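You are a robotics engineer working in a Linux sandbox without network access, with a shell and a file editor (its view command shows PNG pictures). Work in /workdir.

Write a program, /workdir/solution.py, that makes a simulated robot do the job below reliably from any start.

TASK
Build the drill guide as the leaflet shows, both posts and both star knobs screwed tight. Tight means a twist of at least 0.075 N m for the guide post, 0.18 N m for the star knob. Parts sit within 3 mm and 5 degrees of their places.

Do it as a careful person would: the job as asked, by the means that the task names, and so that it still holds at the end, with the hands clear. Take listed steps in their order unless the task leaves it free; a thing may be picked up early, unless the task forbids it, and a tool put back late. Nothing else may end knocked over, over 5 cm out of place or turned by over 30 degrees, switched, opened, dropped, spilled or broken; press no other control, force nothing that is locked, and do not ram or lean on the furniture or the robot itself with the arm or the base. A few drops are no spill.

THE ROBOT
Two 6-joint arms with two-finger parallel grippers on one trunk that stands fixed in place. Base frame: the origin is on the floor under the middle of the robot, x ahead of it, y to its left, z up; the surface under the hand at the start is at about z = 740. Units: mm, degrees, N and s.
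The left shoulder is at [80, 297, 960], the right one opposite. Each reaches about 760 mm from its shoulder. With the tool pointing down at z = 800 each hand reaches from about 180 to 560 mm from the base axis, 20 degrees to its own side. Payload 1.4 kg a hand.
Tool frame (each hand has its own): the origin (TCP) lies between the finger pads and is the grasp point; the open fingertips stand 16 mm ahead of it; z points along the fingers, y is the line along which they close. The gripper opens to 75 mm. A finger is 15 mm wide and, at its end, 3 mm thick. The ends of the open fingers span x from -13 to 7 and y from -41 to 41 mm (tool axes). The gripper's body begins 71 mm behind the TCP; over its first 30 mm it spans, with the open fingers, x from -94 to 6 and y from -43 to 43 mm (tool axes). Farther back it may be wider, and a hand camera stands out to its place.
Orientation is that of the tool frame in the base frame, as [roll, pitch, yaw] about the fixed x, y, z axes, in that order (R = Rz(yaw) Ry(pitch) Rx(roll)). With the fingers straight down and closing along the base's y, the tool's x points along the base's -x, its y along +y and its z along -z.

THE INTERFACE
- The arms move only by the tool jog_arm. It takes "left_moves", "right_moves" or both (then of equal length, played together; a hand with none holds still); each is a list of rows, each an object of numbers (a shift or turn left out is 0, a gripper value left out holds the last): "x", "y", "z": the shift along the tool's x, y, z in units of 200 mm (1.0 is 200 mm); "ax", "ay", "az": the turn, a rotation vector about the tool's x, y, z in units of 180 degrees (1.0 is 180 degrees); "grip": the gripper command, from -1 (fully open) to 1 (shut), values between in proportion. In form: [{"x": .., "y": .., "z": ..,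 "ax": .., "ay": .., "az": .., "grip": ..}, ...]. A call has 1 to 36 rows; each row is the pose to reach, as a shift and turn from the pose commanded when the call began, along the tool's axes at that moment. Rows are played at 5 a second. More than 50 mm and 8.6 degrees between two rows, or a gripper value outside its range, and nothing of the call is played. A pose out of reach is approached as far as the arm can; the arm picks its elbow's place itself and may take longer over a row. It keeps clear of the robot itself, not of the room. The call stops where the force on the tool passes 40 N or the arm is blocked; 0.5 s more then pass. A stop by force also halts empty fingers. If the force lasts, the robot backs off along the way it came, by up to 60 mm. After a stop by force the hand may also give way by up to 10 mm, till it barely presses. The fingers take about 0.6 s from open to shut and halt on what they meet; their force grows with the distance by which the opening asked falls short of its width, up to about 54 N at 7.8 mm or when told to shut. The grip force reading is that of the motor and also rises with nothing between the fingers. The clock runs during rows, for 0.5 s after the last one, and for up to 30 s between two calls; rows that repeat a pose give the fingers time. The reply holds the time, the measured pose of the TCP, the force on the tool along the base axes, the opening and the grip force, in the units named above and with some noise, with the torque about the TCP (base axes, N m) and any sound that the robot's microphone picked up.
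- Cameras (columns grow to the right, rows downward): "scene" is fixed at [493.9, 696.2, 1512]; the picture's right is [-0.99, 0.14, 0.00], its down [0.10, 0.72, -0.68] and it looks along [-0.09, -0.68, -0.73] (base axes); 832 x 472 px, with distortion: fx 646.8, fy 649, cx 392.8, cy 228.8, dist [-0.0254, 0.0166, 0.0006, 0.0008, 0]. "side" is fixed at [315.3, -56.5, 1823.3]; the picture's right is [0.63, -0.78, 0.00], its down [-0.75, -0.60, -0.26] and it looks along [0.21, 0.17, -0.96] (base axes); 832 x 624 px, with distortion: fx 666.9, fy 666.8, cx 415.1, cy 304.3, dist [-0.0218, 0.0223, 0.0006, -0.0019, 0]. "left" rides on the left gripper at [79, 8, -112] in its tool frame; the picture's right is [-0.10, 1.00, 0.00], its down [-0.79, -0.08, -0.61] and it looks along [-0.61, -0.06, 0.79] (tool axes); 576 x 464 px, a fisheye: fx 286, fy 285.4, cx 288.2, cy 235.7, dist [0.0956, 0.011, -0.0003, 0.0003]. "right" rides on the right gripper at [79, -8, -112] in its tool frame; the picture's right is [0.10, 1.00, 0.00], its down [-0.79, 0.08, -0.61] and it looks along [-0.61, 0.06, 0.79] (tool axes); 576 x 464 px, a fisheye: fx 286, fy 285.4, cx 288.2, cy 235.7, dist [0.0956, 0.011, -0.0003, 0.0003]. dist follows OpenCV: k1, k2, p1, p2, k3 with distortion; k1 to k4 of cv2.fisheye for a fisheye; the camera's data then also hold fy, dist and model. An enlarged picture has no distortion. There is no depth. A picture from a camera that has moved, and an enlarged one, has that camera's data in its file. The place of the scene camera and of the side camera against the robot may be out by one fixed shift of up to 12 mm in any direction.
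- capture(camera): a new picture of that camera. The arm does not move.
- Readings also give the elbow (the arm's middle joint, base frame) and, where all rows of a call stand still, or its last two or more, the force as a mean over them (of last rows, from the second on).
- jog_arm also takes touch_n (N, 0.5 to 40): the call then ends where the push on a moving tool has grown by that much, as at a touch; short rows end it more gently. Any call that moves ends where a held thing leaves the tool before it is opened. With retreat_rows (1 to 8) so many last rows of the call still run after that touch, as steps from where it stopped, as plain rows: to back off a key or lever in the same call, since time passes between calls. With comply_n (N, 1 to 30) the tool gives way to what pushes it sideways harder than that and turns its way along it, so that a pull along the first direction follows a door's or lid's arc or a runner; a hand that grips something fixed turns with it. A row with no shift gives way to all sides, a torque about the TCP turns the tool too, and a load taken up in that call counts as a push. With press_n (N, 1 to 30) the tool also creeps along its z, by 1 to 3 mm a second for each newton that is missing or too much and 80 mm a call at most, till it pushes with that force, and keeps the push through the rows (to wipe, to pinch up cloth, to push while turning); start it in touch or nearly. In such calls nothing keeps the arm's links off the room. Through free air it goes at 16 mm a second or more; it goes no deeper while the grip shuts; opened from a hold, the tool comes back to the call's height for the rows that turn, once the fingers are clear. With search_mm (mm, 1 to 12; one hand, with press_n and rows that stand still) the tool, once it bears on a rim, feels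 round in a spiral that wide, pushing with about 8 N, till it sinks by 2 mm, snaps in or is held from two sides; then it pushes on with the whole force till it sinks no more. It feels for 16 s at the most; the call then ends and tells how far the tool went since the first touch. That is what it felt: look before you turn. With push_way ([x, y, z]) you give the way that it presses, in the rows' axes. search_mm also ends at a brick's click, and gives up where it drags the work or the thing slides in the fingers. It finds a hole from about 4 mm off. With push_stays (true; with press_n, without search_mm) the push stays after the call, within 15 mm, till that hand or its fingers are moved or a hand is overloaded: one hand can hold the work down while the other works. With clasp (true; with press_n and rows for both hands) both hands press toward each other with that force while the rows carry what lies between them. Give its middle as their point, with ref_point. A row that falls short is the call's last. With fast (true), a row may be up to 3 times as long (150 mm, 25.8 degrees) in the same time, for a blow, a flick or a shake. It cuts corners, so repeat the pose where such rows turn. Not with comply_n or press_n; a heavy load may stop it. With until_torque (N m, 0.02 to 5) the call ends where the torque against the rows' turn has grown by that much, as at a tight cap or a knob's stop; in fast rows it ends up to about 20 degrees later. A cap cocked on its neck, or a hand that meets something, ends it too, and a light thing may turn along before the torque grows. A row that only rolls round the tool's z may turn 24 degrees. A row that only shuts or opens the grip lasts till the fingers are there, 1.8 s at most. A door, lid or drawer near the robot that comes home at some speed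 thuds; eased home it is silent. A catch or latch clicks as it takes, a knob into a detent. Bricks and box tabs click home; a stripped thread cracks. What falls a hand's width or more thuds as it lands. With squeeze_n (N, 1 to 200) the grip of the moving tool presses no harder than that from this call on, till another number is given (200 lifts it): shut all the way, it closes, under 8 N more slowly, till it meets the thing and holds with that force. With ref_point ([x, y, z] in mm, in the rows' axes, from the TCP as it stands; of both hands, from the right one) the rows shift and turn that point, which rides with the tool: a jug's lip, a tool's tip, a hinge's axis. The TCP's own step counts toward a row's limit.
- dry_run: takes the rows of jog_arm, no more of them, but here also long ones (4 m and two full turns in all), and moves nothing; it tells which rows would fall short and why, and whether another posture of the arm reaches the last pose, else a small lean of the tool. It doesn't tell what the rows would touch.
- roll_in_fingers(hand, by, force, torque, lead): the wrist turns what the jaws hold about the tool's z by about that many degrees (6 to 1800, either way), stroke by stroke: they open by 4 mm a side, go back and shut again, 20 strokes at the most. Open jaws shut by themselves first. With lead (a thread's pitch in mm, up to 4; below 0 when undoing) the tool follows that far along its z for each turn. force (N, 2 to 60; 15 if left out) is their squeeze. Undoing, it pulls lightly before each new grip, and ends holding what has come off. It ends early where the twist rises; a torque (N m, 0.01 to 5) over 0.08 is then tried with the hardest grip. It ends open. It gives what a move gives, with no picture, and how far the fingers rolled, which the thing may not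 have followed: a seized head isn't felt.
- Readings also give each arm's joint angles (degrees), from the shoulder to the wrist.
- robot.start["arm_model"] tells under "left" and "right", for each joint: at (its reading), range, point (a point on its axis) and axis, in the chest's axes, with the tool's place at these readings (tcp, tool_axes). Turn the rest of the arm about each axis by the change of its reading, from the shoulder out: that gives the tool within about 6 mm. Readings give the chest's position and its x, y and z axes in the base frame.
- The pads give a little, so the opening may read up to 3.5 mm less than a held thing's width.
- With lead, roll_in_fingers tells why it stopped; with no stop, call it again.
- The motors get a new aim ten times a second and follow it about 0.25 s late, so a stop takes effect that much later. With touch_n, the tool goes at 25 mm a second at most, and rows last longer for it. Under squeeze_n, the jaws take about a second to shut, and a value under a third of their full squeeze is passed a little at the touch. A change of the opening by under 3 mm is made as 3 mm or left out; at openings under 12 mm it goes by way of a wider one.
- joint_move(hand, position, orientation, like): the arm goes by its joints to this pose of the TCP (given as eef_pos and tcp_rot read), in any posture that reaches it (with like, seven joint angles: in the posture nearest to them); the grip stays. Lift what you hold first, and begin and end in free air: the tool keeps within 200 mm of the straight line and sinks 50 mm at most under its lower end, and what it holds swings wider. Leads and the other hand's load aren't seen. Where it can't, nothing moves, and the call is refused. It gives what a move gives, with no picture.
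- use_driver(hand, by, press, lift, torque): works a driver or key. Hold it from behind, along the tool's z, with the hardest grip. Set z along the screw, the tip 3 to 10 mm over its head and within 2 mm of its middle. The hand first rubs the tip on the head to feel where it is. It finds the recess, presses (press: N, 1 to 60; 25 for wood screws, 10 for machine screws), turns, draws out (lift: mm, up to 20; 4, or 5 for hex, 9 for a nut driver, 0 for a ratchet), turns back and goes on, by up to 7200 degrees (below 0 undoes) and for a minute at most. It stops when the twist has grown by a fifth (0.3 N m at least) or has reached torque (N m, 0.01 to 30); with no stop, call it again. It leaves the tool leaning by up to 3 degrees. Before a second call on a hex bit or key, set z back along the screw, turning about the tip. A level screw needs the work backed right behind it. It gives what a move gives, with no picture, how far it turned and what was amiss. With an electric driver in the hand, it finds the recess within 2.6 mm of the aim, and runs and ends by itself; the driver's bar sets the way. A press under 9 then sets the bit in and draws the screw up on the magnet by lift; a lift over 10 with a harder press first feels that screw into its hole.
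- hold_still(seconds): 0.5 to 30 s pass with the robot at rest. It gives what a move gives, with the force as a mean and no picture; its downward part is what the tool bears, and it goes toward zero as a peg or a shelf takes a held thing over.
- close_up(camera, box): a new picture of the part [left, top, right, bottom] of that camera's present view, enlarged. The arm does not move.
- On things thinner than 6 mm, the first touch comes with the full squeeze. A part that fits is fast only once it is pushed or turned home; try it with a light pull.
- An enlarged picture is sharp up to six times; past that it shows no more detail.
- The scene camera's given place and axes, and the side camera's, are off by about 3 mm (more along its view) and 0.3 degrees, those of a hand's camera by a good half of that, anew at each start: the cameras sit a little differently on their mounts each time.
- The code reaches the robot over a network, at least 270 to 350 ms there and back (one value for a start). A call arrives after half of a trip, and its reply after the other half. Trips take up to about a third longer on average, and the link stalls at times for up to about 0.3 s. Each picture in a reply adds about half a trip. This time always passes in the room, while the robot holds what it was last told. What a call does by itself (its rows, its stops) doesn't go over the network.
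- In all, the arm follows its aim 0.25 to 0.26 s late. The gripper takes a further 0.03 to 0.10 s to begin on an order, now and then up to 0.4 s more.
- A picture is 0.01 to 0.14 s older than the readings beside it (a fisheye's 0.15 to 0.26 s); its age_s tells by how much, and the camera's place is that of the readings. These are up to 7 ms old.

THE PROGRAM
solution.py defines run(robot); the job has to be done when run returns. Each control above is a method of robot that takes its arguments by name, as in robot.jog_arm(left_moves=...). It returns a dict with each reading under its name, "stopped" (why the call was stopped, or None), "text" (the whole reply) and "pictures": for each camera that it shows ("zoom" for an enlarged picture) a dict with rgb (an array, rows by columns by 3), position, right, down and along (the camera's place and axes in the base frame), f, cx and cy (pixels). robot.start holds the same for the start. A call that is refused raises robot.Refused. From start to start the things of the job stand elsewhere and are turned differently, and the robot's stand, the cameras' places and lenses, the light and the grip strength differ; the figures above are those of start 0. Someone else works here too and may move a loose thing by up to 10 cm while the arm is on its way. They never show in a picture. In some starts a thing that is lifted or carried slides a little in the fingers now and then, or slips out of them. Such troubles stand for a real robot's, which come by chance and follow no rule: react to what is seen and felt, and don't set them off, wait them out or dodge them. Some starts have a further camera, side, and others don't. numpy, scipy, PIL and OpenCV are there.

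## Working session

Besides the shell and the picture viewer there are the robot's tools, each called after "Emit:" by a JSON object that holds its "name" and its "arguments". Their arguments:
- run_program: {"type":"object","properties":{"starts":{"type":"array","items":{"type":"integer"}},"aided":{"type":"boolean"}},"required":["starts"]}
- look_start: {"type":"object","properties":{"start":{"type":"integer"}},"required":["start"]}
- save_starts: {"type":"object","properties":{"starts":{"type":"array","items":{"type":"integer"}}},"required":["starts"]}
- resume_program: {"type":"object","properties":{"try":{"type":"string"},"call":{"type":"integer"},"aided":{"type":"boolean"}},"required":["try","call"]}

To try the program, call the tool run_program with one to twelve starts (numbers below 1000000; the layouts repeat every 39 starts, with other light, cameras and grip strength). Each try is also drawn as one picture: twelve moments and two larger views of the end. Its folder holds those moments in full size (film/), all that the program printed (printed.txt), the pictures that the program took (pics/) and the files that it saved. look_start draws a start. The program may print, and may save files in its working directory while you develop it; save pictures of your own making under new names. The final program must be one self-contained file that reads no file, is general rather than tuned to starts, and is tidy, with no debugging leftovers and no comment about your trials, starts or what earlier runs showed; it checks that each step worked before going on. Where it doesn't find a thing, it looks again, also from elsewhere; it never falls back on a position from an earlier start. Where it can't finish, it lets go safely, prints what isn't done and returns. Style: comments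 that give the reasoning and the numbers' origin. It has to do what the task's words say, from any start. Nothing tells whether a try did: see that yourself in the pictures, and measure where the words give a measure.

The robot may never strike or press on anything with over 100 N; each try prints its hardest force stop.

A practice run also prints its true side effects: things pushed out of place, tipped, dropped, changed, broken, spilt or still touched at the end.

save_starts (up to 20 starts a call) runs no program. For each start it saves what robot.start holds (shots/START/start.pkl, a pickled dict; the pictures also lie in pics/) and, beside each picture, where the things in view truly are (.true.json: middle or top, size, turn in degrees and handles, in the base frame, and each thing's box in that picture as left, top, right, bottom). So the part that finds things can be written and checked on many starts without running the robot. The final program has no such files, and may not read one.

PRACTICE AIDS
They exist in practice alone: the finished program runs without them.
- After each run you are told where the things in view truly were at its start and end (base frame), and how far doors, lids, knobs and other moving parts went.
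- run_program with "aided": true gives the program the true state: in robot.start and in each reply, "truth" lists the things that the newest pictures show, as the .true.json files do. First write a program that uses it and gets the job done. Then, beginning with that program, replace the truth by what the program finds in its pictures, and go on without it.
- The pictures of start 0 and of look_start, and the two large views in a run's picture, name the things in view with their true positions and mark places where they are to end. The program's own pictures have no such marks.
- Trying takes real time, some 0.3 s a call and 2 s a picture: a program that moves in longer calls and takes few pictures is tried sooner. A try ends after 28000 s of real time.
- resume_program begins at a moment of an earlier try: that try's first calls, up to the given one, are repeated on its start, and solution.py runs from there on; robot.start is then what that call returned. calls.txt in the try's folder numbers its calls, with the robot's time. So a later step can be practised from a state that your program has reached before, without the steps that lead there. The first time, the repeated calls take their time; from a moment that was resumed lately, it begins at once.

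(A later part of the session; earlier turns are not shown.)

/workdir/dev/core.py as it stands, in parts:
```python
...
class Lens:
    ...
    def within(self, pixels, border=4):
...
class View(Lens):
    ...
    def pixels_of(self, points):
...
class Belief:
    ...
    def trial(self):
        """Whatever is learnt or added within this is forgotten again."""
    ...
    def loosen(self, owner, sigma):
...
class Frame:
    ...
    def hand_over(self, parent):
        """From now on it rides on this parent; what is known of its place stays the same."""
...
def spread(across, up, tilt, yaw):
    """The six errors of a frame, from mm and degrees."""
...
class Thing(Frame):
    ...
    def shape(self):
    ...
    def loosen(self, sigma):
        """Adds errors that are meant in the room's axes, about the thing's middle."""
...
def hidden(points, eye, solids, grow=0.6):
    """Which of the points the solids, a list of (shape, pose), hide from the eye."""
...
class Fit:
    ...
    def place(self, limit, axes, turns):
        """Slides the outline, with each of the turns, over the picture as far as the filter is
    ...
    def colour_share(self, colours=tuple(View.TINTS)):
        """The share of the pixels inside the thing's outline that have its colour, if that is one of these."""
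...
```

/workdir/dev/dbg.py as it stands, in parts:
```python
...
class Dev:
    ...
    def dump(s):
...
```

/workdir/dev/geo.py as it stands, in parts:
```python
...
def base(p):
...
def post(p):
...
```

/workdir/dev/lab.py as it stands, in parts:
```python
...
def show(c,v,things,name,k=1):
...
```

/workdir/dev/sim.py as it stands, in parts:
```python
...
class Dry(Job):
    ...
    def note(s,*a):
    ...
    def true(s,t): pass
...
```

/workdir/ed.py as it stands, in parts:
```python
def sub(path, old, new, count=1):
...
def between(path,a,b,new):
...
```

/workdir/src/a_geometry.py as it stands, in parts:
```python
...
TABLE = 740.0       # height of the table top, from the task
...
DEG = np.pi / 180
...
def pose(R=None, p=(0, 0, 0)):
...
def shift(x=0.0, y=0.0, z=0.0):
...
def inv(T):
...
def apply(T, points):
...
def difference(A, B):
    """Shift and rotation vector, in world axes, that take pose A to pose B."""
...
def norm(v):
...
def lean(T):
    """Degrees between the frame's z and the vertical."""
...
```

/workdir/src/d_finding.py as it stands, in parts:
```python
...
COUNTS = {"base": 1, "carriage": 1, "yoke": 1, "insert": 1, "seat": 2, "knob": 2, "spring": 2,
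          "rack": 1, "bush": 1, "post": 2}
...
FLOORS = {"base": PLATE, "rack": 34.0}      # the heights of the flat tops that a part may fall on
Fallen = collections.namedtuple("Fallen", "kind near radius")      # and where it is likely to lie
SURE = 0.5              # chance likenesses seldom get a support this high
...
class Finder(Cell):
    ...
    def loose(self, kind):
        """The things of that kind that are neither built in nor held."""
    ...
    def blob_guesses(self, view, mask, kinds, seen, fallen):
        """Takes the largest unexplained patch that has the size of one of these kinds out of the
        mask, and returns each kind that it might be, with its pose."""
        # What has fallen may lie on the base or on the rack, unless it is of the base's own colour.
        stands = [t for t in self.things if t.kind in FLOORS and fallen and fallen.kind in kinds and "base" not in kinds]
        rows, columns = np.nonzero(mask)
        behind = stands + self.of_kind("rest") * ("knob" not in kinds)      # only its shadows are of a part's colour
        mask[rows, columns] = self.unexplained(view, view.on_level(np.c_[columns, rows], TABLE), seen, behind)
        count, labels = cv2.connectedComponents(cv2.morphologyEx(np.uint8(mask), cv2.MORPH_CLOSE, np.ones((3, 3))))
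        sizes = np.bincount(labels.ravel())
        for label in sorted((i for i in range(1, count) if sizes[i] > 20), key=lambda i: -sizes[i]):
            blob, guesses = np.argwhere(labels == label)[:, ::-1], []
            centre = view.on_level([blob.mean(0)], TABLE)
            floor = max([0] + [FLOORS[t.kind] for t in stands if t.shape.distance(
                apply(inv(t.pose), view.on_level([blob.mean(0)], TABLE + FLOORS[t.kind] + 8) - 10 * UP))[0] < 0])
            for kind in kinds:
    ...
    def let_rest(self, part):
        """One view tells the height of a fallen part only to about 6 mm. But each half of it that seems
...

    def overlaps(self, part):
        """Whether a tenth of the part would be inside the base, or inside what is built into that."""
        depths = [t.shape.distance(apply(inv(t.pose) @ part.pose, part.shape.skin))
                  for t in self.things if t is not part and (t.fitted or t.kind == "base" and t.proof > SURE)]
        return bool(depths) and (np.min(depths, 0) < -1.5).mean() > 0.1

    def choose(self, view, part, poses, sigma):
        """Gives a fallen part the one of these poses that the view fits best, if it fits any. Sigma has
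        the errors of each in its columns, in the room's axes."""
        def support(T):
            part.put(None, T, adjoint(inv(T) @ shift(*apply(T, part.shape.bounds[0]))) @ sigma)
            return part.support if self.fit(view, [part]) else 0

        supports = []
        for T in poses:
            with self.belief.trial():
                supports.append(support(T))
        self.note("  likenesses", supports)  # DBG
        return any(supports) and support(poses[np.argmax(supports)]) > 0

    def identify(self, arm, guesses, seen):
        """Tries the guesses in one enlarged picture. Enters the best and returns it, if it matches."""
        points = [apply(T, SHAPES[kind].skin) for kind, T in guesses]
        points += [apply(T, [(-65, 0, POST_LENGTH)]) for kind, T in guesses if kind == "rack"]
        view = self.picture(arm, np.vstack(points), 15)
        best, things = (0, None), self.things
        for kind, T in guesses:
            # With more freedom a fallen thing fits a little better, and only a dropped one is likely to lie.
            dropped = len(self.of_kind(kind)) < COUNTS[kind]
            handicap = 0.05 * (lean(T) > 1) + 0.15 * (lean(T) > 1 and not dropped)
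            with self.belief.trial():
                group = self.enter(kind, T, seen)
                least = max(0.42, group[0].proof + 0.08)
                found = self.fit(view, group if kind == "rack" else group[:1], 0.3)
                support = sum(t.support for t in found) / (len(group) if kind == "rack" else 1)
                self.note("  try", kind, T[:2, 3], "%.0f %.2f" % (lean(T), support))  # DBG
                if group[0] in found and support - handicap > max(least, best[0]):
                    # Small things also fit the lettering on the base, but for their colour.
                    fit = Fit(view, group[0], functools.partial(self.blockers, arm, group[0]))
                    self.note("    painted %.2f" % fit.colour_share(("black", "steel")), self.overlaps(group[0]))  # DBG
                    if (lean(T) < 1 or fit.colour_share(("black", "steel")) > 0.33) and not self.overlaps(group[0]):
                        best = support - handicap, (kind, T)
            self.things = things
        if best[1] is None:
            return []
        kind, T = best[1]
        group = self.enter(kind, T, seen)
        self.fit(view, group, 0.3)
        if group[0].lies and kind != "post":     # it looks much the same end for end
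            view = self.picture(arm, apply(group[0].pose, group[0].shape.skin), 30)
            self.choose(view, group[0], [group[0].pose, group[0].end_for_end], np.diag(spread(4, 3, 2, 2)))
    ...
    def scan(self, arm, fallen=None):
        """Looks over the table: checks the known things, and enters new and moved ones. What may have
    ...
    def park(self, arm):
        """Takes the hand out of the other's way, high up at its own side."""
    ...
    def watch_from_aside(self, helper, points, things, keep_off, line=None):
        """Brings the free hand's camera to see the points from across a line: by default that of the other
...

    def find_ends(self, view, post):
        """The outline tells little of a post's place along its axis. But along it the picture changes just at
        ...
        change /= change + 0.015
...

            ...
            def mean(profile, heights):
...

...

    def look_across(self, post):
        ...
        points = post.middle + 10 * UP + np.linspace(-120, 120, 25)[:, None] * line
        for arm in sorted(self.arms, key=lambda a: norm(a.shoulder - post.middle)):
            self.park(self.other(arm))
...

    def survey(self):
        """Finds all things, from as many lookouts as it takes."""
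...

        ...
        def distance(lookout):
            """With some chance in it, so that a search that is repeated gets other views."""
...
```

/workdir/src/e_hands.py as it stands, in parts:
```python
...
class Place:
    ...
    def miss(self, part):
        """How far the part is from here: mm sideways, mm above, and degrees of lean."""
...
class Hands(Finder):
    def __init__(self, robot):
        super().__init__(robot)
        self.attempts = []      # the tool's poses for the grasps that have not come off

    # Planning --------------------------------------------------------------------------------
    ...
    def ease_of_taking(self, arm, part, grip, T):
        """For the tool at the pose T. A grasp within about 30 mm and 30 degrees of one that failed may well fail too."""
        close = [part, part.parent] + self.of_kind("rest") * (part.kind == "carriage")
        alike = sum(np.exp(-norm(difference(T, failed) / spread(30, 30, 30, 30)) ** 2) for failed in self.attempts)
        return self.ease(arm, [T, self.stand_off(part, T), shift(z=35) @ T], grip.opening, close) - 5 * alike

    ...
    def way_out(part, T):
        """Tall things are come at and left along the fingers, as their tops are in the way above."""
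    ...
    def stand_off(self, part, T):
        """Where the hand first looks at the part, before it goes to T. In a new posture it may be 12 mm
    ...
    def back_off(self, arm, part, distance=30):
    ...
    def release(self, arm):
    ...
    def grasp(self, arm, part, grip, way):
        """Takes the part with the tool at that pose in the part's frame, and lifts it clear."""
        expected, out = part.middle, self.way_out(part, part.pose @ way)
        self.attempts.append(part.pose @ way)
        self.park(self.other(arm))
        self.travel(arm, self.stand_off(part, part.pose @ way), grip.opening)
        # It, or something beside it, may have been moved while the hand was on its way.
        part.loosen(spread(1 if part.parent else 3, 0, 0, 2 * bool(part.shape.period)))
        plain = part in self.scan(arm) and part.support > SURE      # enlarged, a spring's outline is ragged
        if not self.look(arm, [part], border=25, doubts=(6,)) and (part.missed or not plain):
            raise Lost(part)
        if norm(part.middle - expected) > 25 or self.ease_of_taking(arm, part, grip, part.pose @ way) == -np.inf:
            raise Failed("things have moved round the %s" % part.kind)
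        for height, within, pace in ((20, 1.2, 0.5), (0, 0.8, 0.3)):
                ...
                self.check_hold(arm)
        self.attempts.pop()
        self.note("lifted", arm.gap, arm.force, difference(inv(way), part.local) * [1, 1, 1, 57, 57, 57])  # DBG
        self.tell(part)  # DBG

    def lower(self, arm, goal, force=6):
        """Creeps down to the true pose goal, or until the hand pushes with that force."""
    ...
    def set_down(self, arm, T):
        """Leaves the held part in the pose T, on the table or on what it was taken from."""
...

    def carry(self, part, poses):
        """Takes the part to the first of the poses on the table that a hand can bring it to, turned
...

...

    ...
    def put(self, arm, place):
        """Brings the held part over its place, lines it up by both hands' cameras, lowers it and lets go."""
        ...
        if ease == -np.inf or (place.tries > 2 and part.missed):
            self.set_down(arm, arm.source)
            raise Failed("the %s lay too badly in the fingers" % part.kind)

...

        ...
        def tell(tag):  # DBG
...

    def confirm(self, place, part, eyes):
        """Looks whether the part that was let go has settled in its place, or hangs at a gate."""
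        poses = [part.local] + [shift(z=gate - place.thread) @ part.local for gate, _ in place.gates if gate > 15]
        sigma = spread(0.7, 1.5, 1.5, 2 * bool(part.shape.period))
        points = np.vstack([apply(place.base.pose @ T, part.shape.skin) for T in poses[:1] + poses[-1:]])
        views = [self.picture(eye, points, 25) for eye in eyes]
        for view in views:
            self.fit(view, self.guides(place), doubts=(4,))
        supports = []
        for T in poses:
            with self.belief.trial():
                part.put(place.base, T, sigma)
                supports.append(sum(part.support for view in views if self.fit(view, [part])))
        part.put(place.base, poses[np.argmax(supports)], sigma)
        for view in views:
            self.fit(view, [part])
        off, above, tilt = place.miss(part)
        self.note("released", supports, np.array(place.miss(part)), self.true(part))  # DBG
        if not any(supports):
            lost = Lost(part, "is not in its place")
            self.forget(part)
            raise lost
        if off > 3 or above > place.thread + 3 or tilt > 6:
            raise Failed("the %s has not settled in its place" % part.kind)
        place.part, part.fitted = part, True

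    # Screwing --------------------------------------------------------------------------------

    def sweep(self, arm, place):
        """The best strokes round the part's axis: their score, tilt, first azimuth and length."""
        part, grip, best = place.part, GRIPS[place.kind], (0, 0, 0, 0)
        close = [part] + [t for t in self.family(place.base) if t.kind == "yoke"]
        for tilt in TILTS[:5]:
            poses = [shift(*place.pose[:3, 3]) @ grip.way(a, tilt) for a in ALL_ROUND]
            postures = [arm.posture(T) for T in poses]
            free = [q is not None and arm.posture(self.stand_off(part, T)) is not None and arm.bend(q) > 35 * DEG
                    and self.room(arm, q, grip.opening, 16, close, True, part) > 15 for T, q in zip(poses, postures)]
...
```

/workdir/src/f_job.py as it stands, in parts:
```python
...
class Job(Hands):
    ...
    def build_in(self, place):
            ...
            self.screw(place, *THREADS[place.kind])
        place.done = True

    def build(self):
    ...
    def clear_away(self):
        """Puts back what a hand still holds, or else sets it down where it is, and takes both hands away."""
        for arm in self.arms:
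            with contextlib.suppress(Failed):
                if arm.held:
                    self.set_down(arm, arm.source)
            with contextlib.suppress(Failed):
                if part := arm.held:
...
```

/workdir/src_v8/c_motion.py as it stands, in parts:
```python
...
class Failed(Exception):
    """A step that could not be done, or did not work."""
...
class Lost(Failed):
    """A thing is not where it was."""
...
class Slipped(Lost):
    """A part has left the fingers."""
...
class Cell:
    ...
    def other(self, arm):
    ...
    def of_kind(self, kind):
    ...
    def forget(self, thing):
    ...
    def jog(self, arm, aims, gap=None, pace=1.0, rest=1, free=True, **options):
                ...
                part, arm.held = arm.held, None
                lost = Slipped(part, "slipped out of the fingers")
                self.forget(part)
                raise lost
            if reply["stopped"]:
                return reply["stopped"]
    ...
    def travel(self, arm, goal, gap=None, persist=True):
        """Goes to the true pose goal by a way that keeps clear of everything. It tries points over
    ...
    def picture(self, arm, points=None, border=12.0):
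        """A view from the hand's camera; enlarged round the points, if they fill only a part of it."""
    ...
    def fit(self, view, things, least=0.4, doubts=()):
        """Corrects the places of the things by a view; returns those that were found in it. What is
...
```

```bash
cd /workdir; cp -r src src_v9; cat > /tmp/e2.py <<'E'
from ed import *
between('d_finding.py','    def overlaps(self, part):','    def choose(self','''    def plausible(self, view, part):
        """Whether a thing whose outline fits the view may truly be there."""
        skin, blockers = apply(part.pose, part.shape.skin), functools.partial(self.blockers, view.arm, part)
        # A sliver of an outline fits almost any edge, so nearly half of the thing has to show.
        shown = view.within(view.pixels_of(skin)) & ~hidden(skin, view.arm.camera.pose[:3, 3], blockers(), -1)
        # Small things also fit the lettering on the base, but for their colour.
        painted = lean(part.pose) < 1 or Fit(view, part, blockers).colour_share(("black", "steel")) > 0.33
        work = [t for t in self.things if t is not part and (t.fitted or t.kind == "base" and t.proof > SURE)]
        inside = np.any([t.shape.distance(apply(inv(t.pose), skin)) < -1.5 for t in work], 0)
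        self.note("    plausible %.2f" % shown.mean(), painted, inside.mean())  # DBG
        return shown.mean() > 0.45 and painted and inside.mean() < 0.1

''')
between('d_finding.py','                if group[0] in found and support - handicap','            self.things = things\n','''                if group[0] in found and support - handicap > max(least, best[0]) and self.plausible(view, group[0]):
                    best = support - handicap, (kind, T)
''')
sub('d_finding.py','''            dropped = len(self.of_kind(kind)) < COUNTS[kind]
''','''            dropped = len(self.of_kind(kind)) < COUNTS[kind] or any(t.lies for t in self.loose(kind))
''')
sub('d_finding.py','''        behind = stands + self.of_kind("rest") * ("knob" not in kinds)      # only its shadows are of a part's colour
''','''        behind = stands + self.of_kind("rest") * (bool(fallen) and "knob" not in kinds)     # its shadows are black
''')
sub('e_hands.py','''        self.attempts = []      # the tool's poses for the grasps that have not come off
''','''        self.attempts = []      # the tool's poses for the grasps tried so far in this step
''')
sub('e_hands.py','''        self.attempts.pop()
''','')
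sub('e_hands.py','''        expected, out = part.middle, self.way_out(part, part.pose @ way)
        self.attempts.append(part.pose @ way)
        self.park(self.other(arm))
        self.travel(arm, self.stand_off(part, part.pose @ way), grip.opening)
''','''        planned = part.pose @ way
        out = self.way_out(part, planned)
        self.attempts.append(planned)
        self.park(self.other(arm))
        self.travel(arm, self.stand_off(part, planned), grip.opening)
''')
sub('e_hands.py','''        plain = part in self.scan(arm) and part.support > SURE      # enlarged, a spring's outline is ragged
''','''        seen = self.scan(arm, Fallen(part.kind, part.middle, 60) if part.lies else None)
        plain = part in seen and part.support > SURE    # enlarged, a spring's outline is ragged
''')
sub('e_hands.py','''        if norm(part.middle - expected) > 25 or self.ease_of_taking(arm, part, grip, part.pose @ way) == -np.inf:
''','''        if apart(planned, part.pose @ way) > 30 or self.ease_of_taking(arm, part, grip, part.pose @ way) == -np.inf:
''')
sub('e_hands.py','''np.exp(-norm(difference(T, failed) / spread(30, 30, 30, 30)) ** 2) for failed''','''np.exp(-(apart(T, failed) / 30) ** 2) for failed''')
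sub('e_hands.py','''    def carry(self, part, poses):''','''    def put_back(self, arm):
        """Puts the held part back where it came from, or else sets it down right below the hand."""
        part = arm.held
        try:
            self.set_down(arm, arm.source)
        except Failed:
            if not arm.held:
                raise
            self.lower(arm, shift(z=TABLE - arm.pose[2, 3]) @ arm.pose)
            self.release(arm)
            part.hand_over(None)
            self.back_off(arm, part, 50)
            raise self.lose(Lost(part, "had to be set down at random"), part) from None

    def carry(self, part, poses):''')
sub('e_hands.py','''            self.set_down(arm, arm.source)
            raise Failed("the %s lay''','''            self.put_back(arm)
            raise Failed("the %s lay''')
between('e_hands.py','    def confirm(self','    # Screwing ---','''    def confirm(self, place, part, eyes):
        """Looks whether the part that was let go has settled in its place, or hangs at a gate."""
        poses = [part.local] + [shift(z=gate - place.thread) @ part.local for gate, _ in place.gates if gate > 15]
        sigma, guides = spread(0.7, 1.5, 1.5, 2 * bool(part.shape.period)), self.guides(place)
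        points = np.vstack([apply(place.base.pose @ T, part.shape.skin) for T in poses[:1] + poses[-1:]])

        def is_seen(eyes):
            views, supports = [self.picture(eye, points, 25) for eye in eyes], []
            for view in views:
                self.fit(view, guides, doubts=(4,))
            for T in poses:
                with self.belief.trial():
                    part.put(place.base, T, sigma)
                    supports.append(sum(part.support for view in views if self.fit(view, [part])))
            if any(supports):
                part.put(place.base, poses[np.argmax(supports)], sigma)
                for view in views:
                    self.fit(view, [part])
            self.note("released", supports, np.array(place.miss(part)), self.true(part))  # DBG
            return any(supports)

        def is_home():
            off, above, tilt = place.miss(part)
            return off < 3 and above < place.thread + 3 and tilt < 6

        seen = is_seen(eyes)
        if not (seen and is_home()):    # a view from above may deceive, so another is taken from the side
            line = part.middle - eyes[0].camera.pose[:3, 3]
            seen |= any(is_seen([arm]) for arm in self.from_aside(points, guides + [part], line))
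        if not seen:
            raise self.lose(Lost(part, "is not in its place"), part)
        if not is_home():
            raise Failed("the %s has not settled in its place" % part.kind)
        place.part, part.fitted = part, True

''')
sub('d_finding.py','''    def find_ends(self, view, post):''','''    def from_aside(self, points, things, line):
        """Brings one hand after the other, the nearer first, to see the points from across the line."""
        for arm in sorted(self.arms, key=lambda a: norm(a.shoulder - points.mean(0))):
            self.park(self.other(arm))
            if self.watch_from_aside(arm, points, things, [], line):
                yield arm

    def find_ends(self, view, post):''')
between('d_finding.py','''        for arm in sorted(self.arms, key=lambda a: norm(a.shoulder - post.middle)):''','    def survey(self)','''        for arm in self.from_aside(points, [post], line):
            view = self.picture(arm, points, 35)
            self.fit(view, [t for t in self.things if t.kind in FLOORS])
            if self.choose(view, post, poses, sigma):
                post.put(None, self.find_ends(view, post), spread(1.5, 1.5, 1, 1))
                self.fit(view, [post], 0.3)
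                post.loosen(spread(2, 3, 1.5, 1))
                self.let_rest(post)
                self.tell(post)  # DBG
                return

''')
between('f_job.py','''            with contextlib.suppress(Failed):
                if arm.held:''','''            with contextlib.suppress(Failed):
                self.park(arm)''','''            with contextlib.suppress(Failed):
                if arm.held:
                    self.put_back(arm)
''')
sub('f_job.py','''"""Puts back what a hand still holds, or else sets it down where it is, and takes both hands away."""''','''"""Puts back what a hand still holds, and takes both hands away."""''')
sub('f_job.py','''        place.done = True
''','''        place.done, self.attempts = True, []
''')
sub('c_motion.py','''                lost = Slipped(part, "slipped out of the fingers")
                self.forget(part)
                raise lost
''','''                raise self.lose(part, "slipped out of the fingers", Slipped)
''')
sub('e_hands.py','self.lose(Lost(part, "is not in its place"), part)','self.lose(part, "is not in its place")')
sub('e_hands.py','self.lose(Lost(part, "had to be set down at random"), part)','self.lose(part, "had to be set down anyhow")')
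E
PYTHONPATH=. python3 /tmp/e2.py; cat ed.py; awk '/def forget\(/,/def jog/' src/c_motion.py; awk '/^def difference/,/^def moved/' src/a_geometry.py
```

```text
def sub(path, old, new, count=1):
    s=open('/workdir/src/'+path).read()
    assert old in s, (path, old[:70])
    open('/workdir/src/'+path,'w').write(s.replace(old,new,count))
def between(path,a,b,new):
    s=open('/workdir/src/'+path).read(); i=s.index(a); j=s.index(b,i) if b else len(s)
    open('/workdir/src/'+path,'w').write(s[:i]+new+s[j:])
    def forget(self, thing):
        self.things = [t for t in self.things if t is not thing]
        self.belief.forget(thing)

    # Moving ----------------------------------------------------------------------------------

    def jog(self, arm, aims, gap=None, pace=1.0, rest=1, free=True, **options):
def difference(A, B):
    """Shift and rotation vector, in world axes, that take pose A to pose B."""
    return np.r_[B[:3, 3] - A[:3, 3], rotvec(B[:3, :3] @ A[:3, :3].T)]


def moved(T, six):
```

```bash
cd /workdir; cat > /tmp/e3.py <<'E'
from ed import *
sub('c_motion.py','''        self.belief.forget(thing)

''','''        self.belief.forget(thing)

    def lose(self, thing, how, trouble=Lost):
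        """Forgets a thing that may lie anyhow now, and returns the trouble to raise for it."""
        lost = trouble(thing, how)
        self.forget(thing)
        return lost

''')
sub('a_geometry.py','''def moved(T, six):''','''def separation(A, B):
    """How far two poses are apart, with a degree counted as a millimetre."""
    change = difference(A, B)
    return np.hypot(norm(change[:3]), norm(change[3:]) / DEG)


def moved(T, six):''')
sub('e_hands.py','if apart(planned, part.pose @ way) > 30 or self.ease_of_taking(arm, part, grip, part.pose @ way) == -np.inf:','if (separation(planned, part.pose @ way) > 30\n                or self.ease_of_taking(arm, part, grip, part.pose @ way) == -np.inf):')
sub('e_hands.py','apart(T, failed)','separation(T, failed)')
E
PYTHONPATH=. python3 /tmp/e3.py; ./build.sh; cd dev; cat sim.py | head -60; time python3 sim.py 3 2>&1 | tail -5; cat plans.json | head -c 600
```

```text
"""Kinematic dry run of the planning on the saved layouts."""
from dbg import *
import json,glob,traceback
def truth_of(n):
    out={}
    for f in glob.glob(f'/workdir/shots/{n}/pics/*.true.json'):
        d=json.load(open(f)); d=d if isinstance(d,list) else d.get('things',d)
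        for t in d: out[(t['name'],tuple(t['centre']))]=t
    return list(out.values())
class Fake:
    class Refused(Exception): pass
    def __init__(s,n): s.start=pickle.load(open(f'/workdir/shots/{n}/start.pkl','rb'))
class Dry(Job):
    def __init__(s,n,verbose=False):
        super().__init__(Fake(n)); s.n=n; s.log=[]; s.verbose=verbose; s.reply={a.side+k:[0,0,0] for a in s.arms for k in('_gripper_force','_wrist_torque')}; s.turned=0
        for a in s.arms: a.table_tint=0
    def note(s,*a):
        s.log.append(a)
        if s.verbose and a[0] in s.verbose: print(*a)
    def tell(s,t): pass
    def true(s,t): pass
    def survey(s):
        tr=[t for t in truth_of(s.n) if t['name'] in KIND]; g=lambda k:[t for t in tr if KIND[t['name']]==k]
        P=lambda t:shift(*t['centre'][:2],t['foot_top_z'][0])@spun(t['yaw'])
        for k in ('base','insert','seat','spring','carriage','yoke','knob'):
            for t in g(k): s.enter(k,P(t),list(s.things))
        b=np.array(g('bush')[0]['centre'][:2],float); ps=sorted((np.array(t['centre'][:2],float) for t in g('post')),key=lambda p:norm(p-b))
        s.enter('rack',shift(*ps[0],TABLE)@spun(heading(b-ps[0])),[])
        s.things.append(Thing(s.belief,'rest',None,shift(z=-14)@s.of_kind('carriage')[0].pose,np.zeros(6)))
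        for arm,T in list(s.lookouts())[:4]: s.go_looking(arm,T)
    def jog(s,arm,aims,gap=None,pace=1,rest=1,free=True,**o):
        aims=list(aims); stop=None
        if 'until_torque' in o:
            s.turned+=1
            if s.turned%4 in (3,0): aims=aims[:2]; stop='torque'
        if gap is not None: arm.gap=gap if gap else s.width
        for T in aims:
            q=arm.solve(T)
            if q is None: s.note('UNREACHABLE',arm.side,T[:3,3]); continue
            arm.q=q; arm.read=arm.aim=T; arm.swing=arm.swing_for(T); arm.effect=arm.effects(q)
        return stop
    def picture(s,arm,*a,**k): return arm
    def fit(s,view,things,*a,**k):
        for t in things: t.support=t.proof=0.7
        return list(things)
    def scan(s,arm,fallen=None): return []
    def grasp(s,arm,part,g,way):
        s.width=g.width; super().grasp(arm,part,g,way)
        part.local=part.local@spun(g.off_flat(round(heading(way[:3,1])-90)))
    def put(s,arm,place): s.place=place; super().put(arm,place); s.place=None
    place=None
    def lower(s,arm,goal,force=6):
        floor=(s.place.pose[2,3]+s.place.thread if s.place else TABLE+0*goal[2,3])
        T=goal@arm.held.local; low=T[2,3] if s.place else apply(T,arm.held.shape.skin)[:,2].min()
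        s.jog(arm,[shift(z=max(floor-low,0))@goal])
    def screw(s,place,*a):
        s.width=GRIPS[place.kind].width; place.part.local=place.local.copy(); s.turned=0; super().screw(place,*a)
def summary(s):
    out=[]
    for a in s.log:
3 ok 32s 360,0,90 Rl-1/10 |in l-1/10 v3 |bu l-5/20 v3 |po l-3/28 v3 sl10/160 v1 |po l-3/28 v2 sr10/160 v-1 |se l-0/28 v4 |se l-1/28 v3 |sp l-1/20 v4 |sp l-2/28 v4 |ca r-5/36 v4 |yo r-2/10 v4 |kn r-2/20 v4 sl10/140 v3 |kn r-1/10 v4 sr10/140 v-3
{"66": {"steps": [0, 1, 2, 3, 4, 5, 6, 7, 8, 9, 10, 11], "drop": [0, 1, 4, 5, 6, 7, 8, 9, 10, 11], "screw": ["post"], "tries": 7}, "67": {"steps": [0, 1, 2, 3, 4, 5, 6, 7, 8, 9, 10, 11], "drop": [0, 1, 4, 5, 6, 7, 8, 9, 10, 11], "screw": ["post"], "tries": 7}, "68": {"steps": [0, 1, 2, 3, 4, 5, 6, 7, 8, 9, 10, 11], "drop": [0, 1, 4, 5, 6, 7, 8, 9, 10, 11], "screw": ["post"], "tries": 7}, "69": {"steps": [0, 1, 2, 3, 4, 5, 6, 7, 8, 9, 10, 11], "drop": [0, 1, 4, 5, 6, 7, 8, 9, 10, 11], "screw": ["post"], "tries": 7}, "70": {"steps": [0, 1, 2, 3, 4, 5, 6, 7, 8, 9, 10, 11], "drop": [0, 1, 4, 5, 6,
real	0m32.095s
user	0m33.544s
sys	0m0.048s
```

```bash
cd /workdir; df -h . | tail -1; du -sh runs; python3 - <<'E'
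import json
p={}
for n in range(76,86):
    drop=[0,1,4,5,6,7,8,9,10,11]
    if n%3==0: drop=[0,1,2,6,8,10,11]
    p[str(n)]={"steps":list(range(12)),"drop":drop,"screw":["post"],"tries":8,"rows":[3,10]}
json.dump(p,open('dev/plans.json','w'))
E
```

```text
/dev/vda        252G   18G   64G  22% /
17G	runs
```

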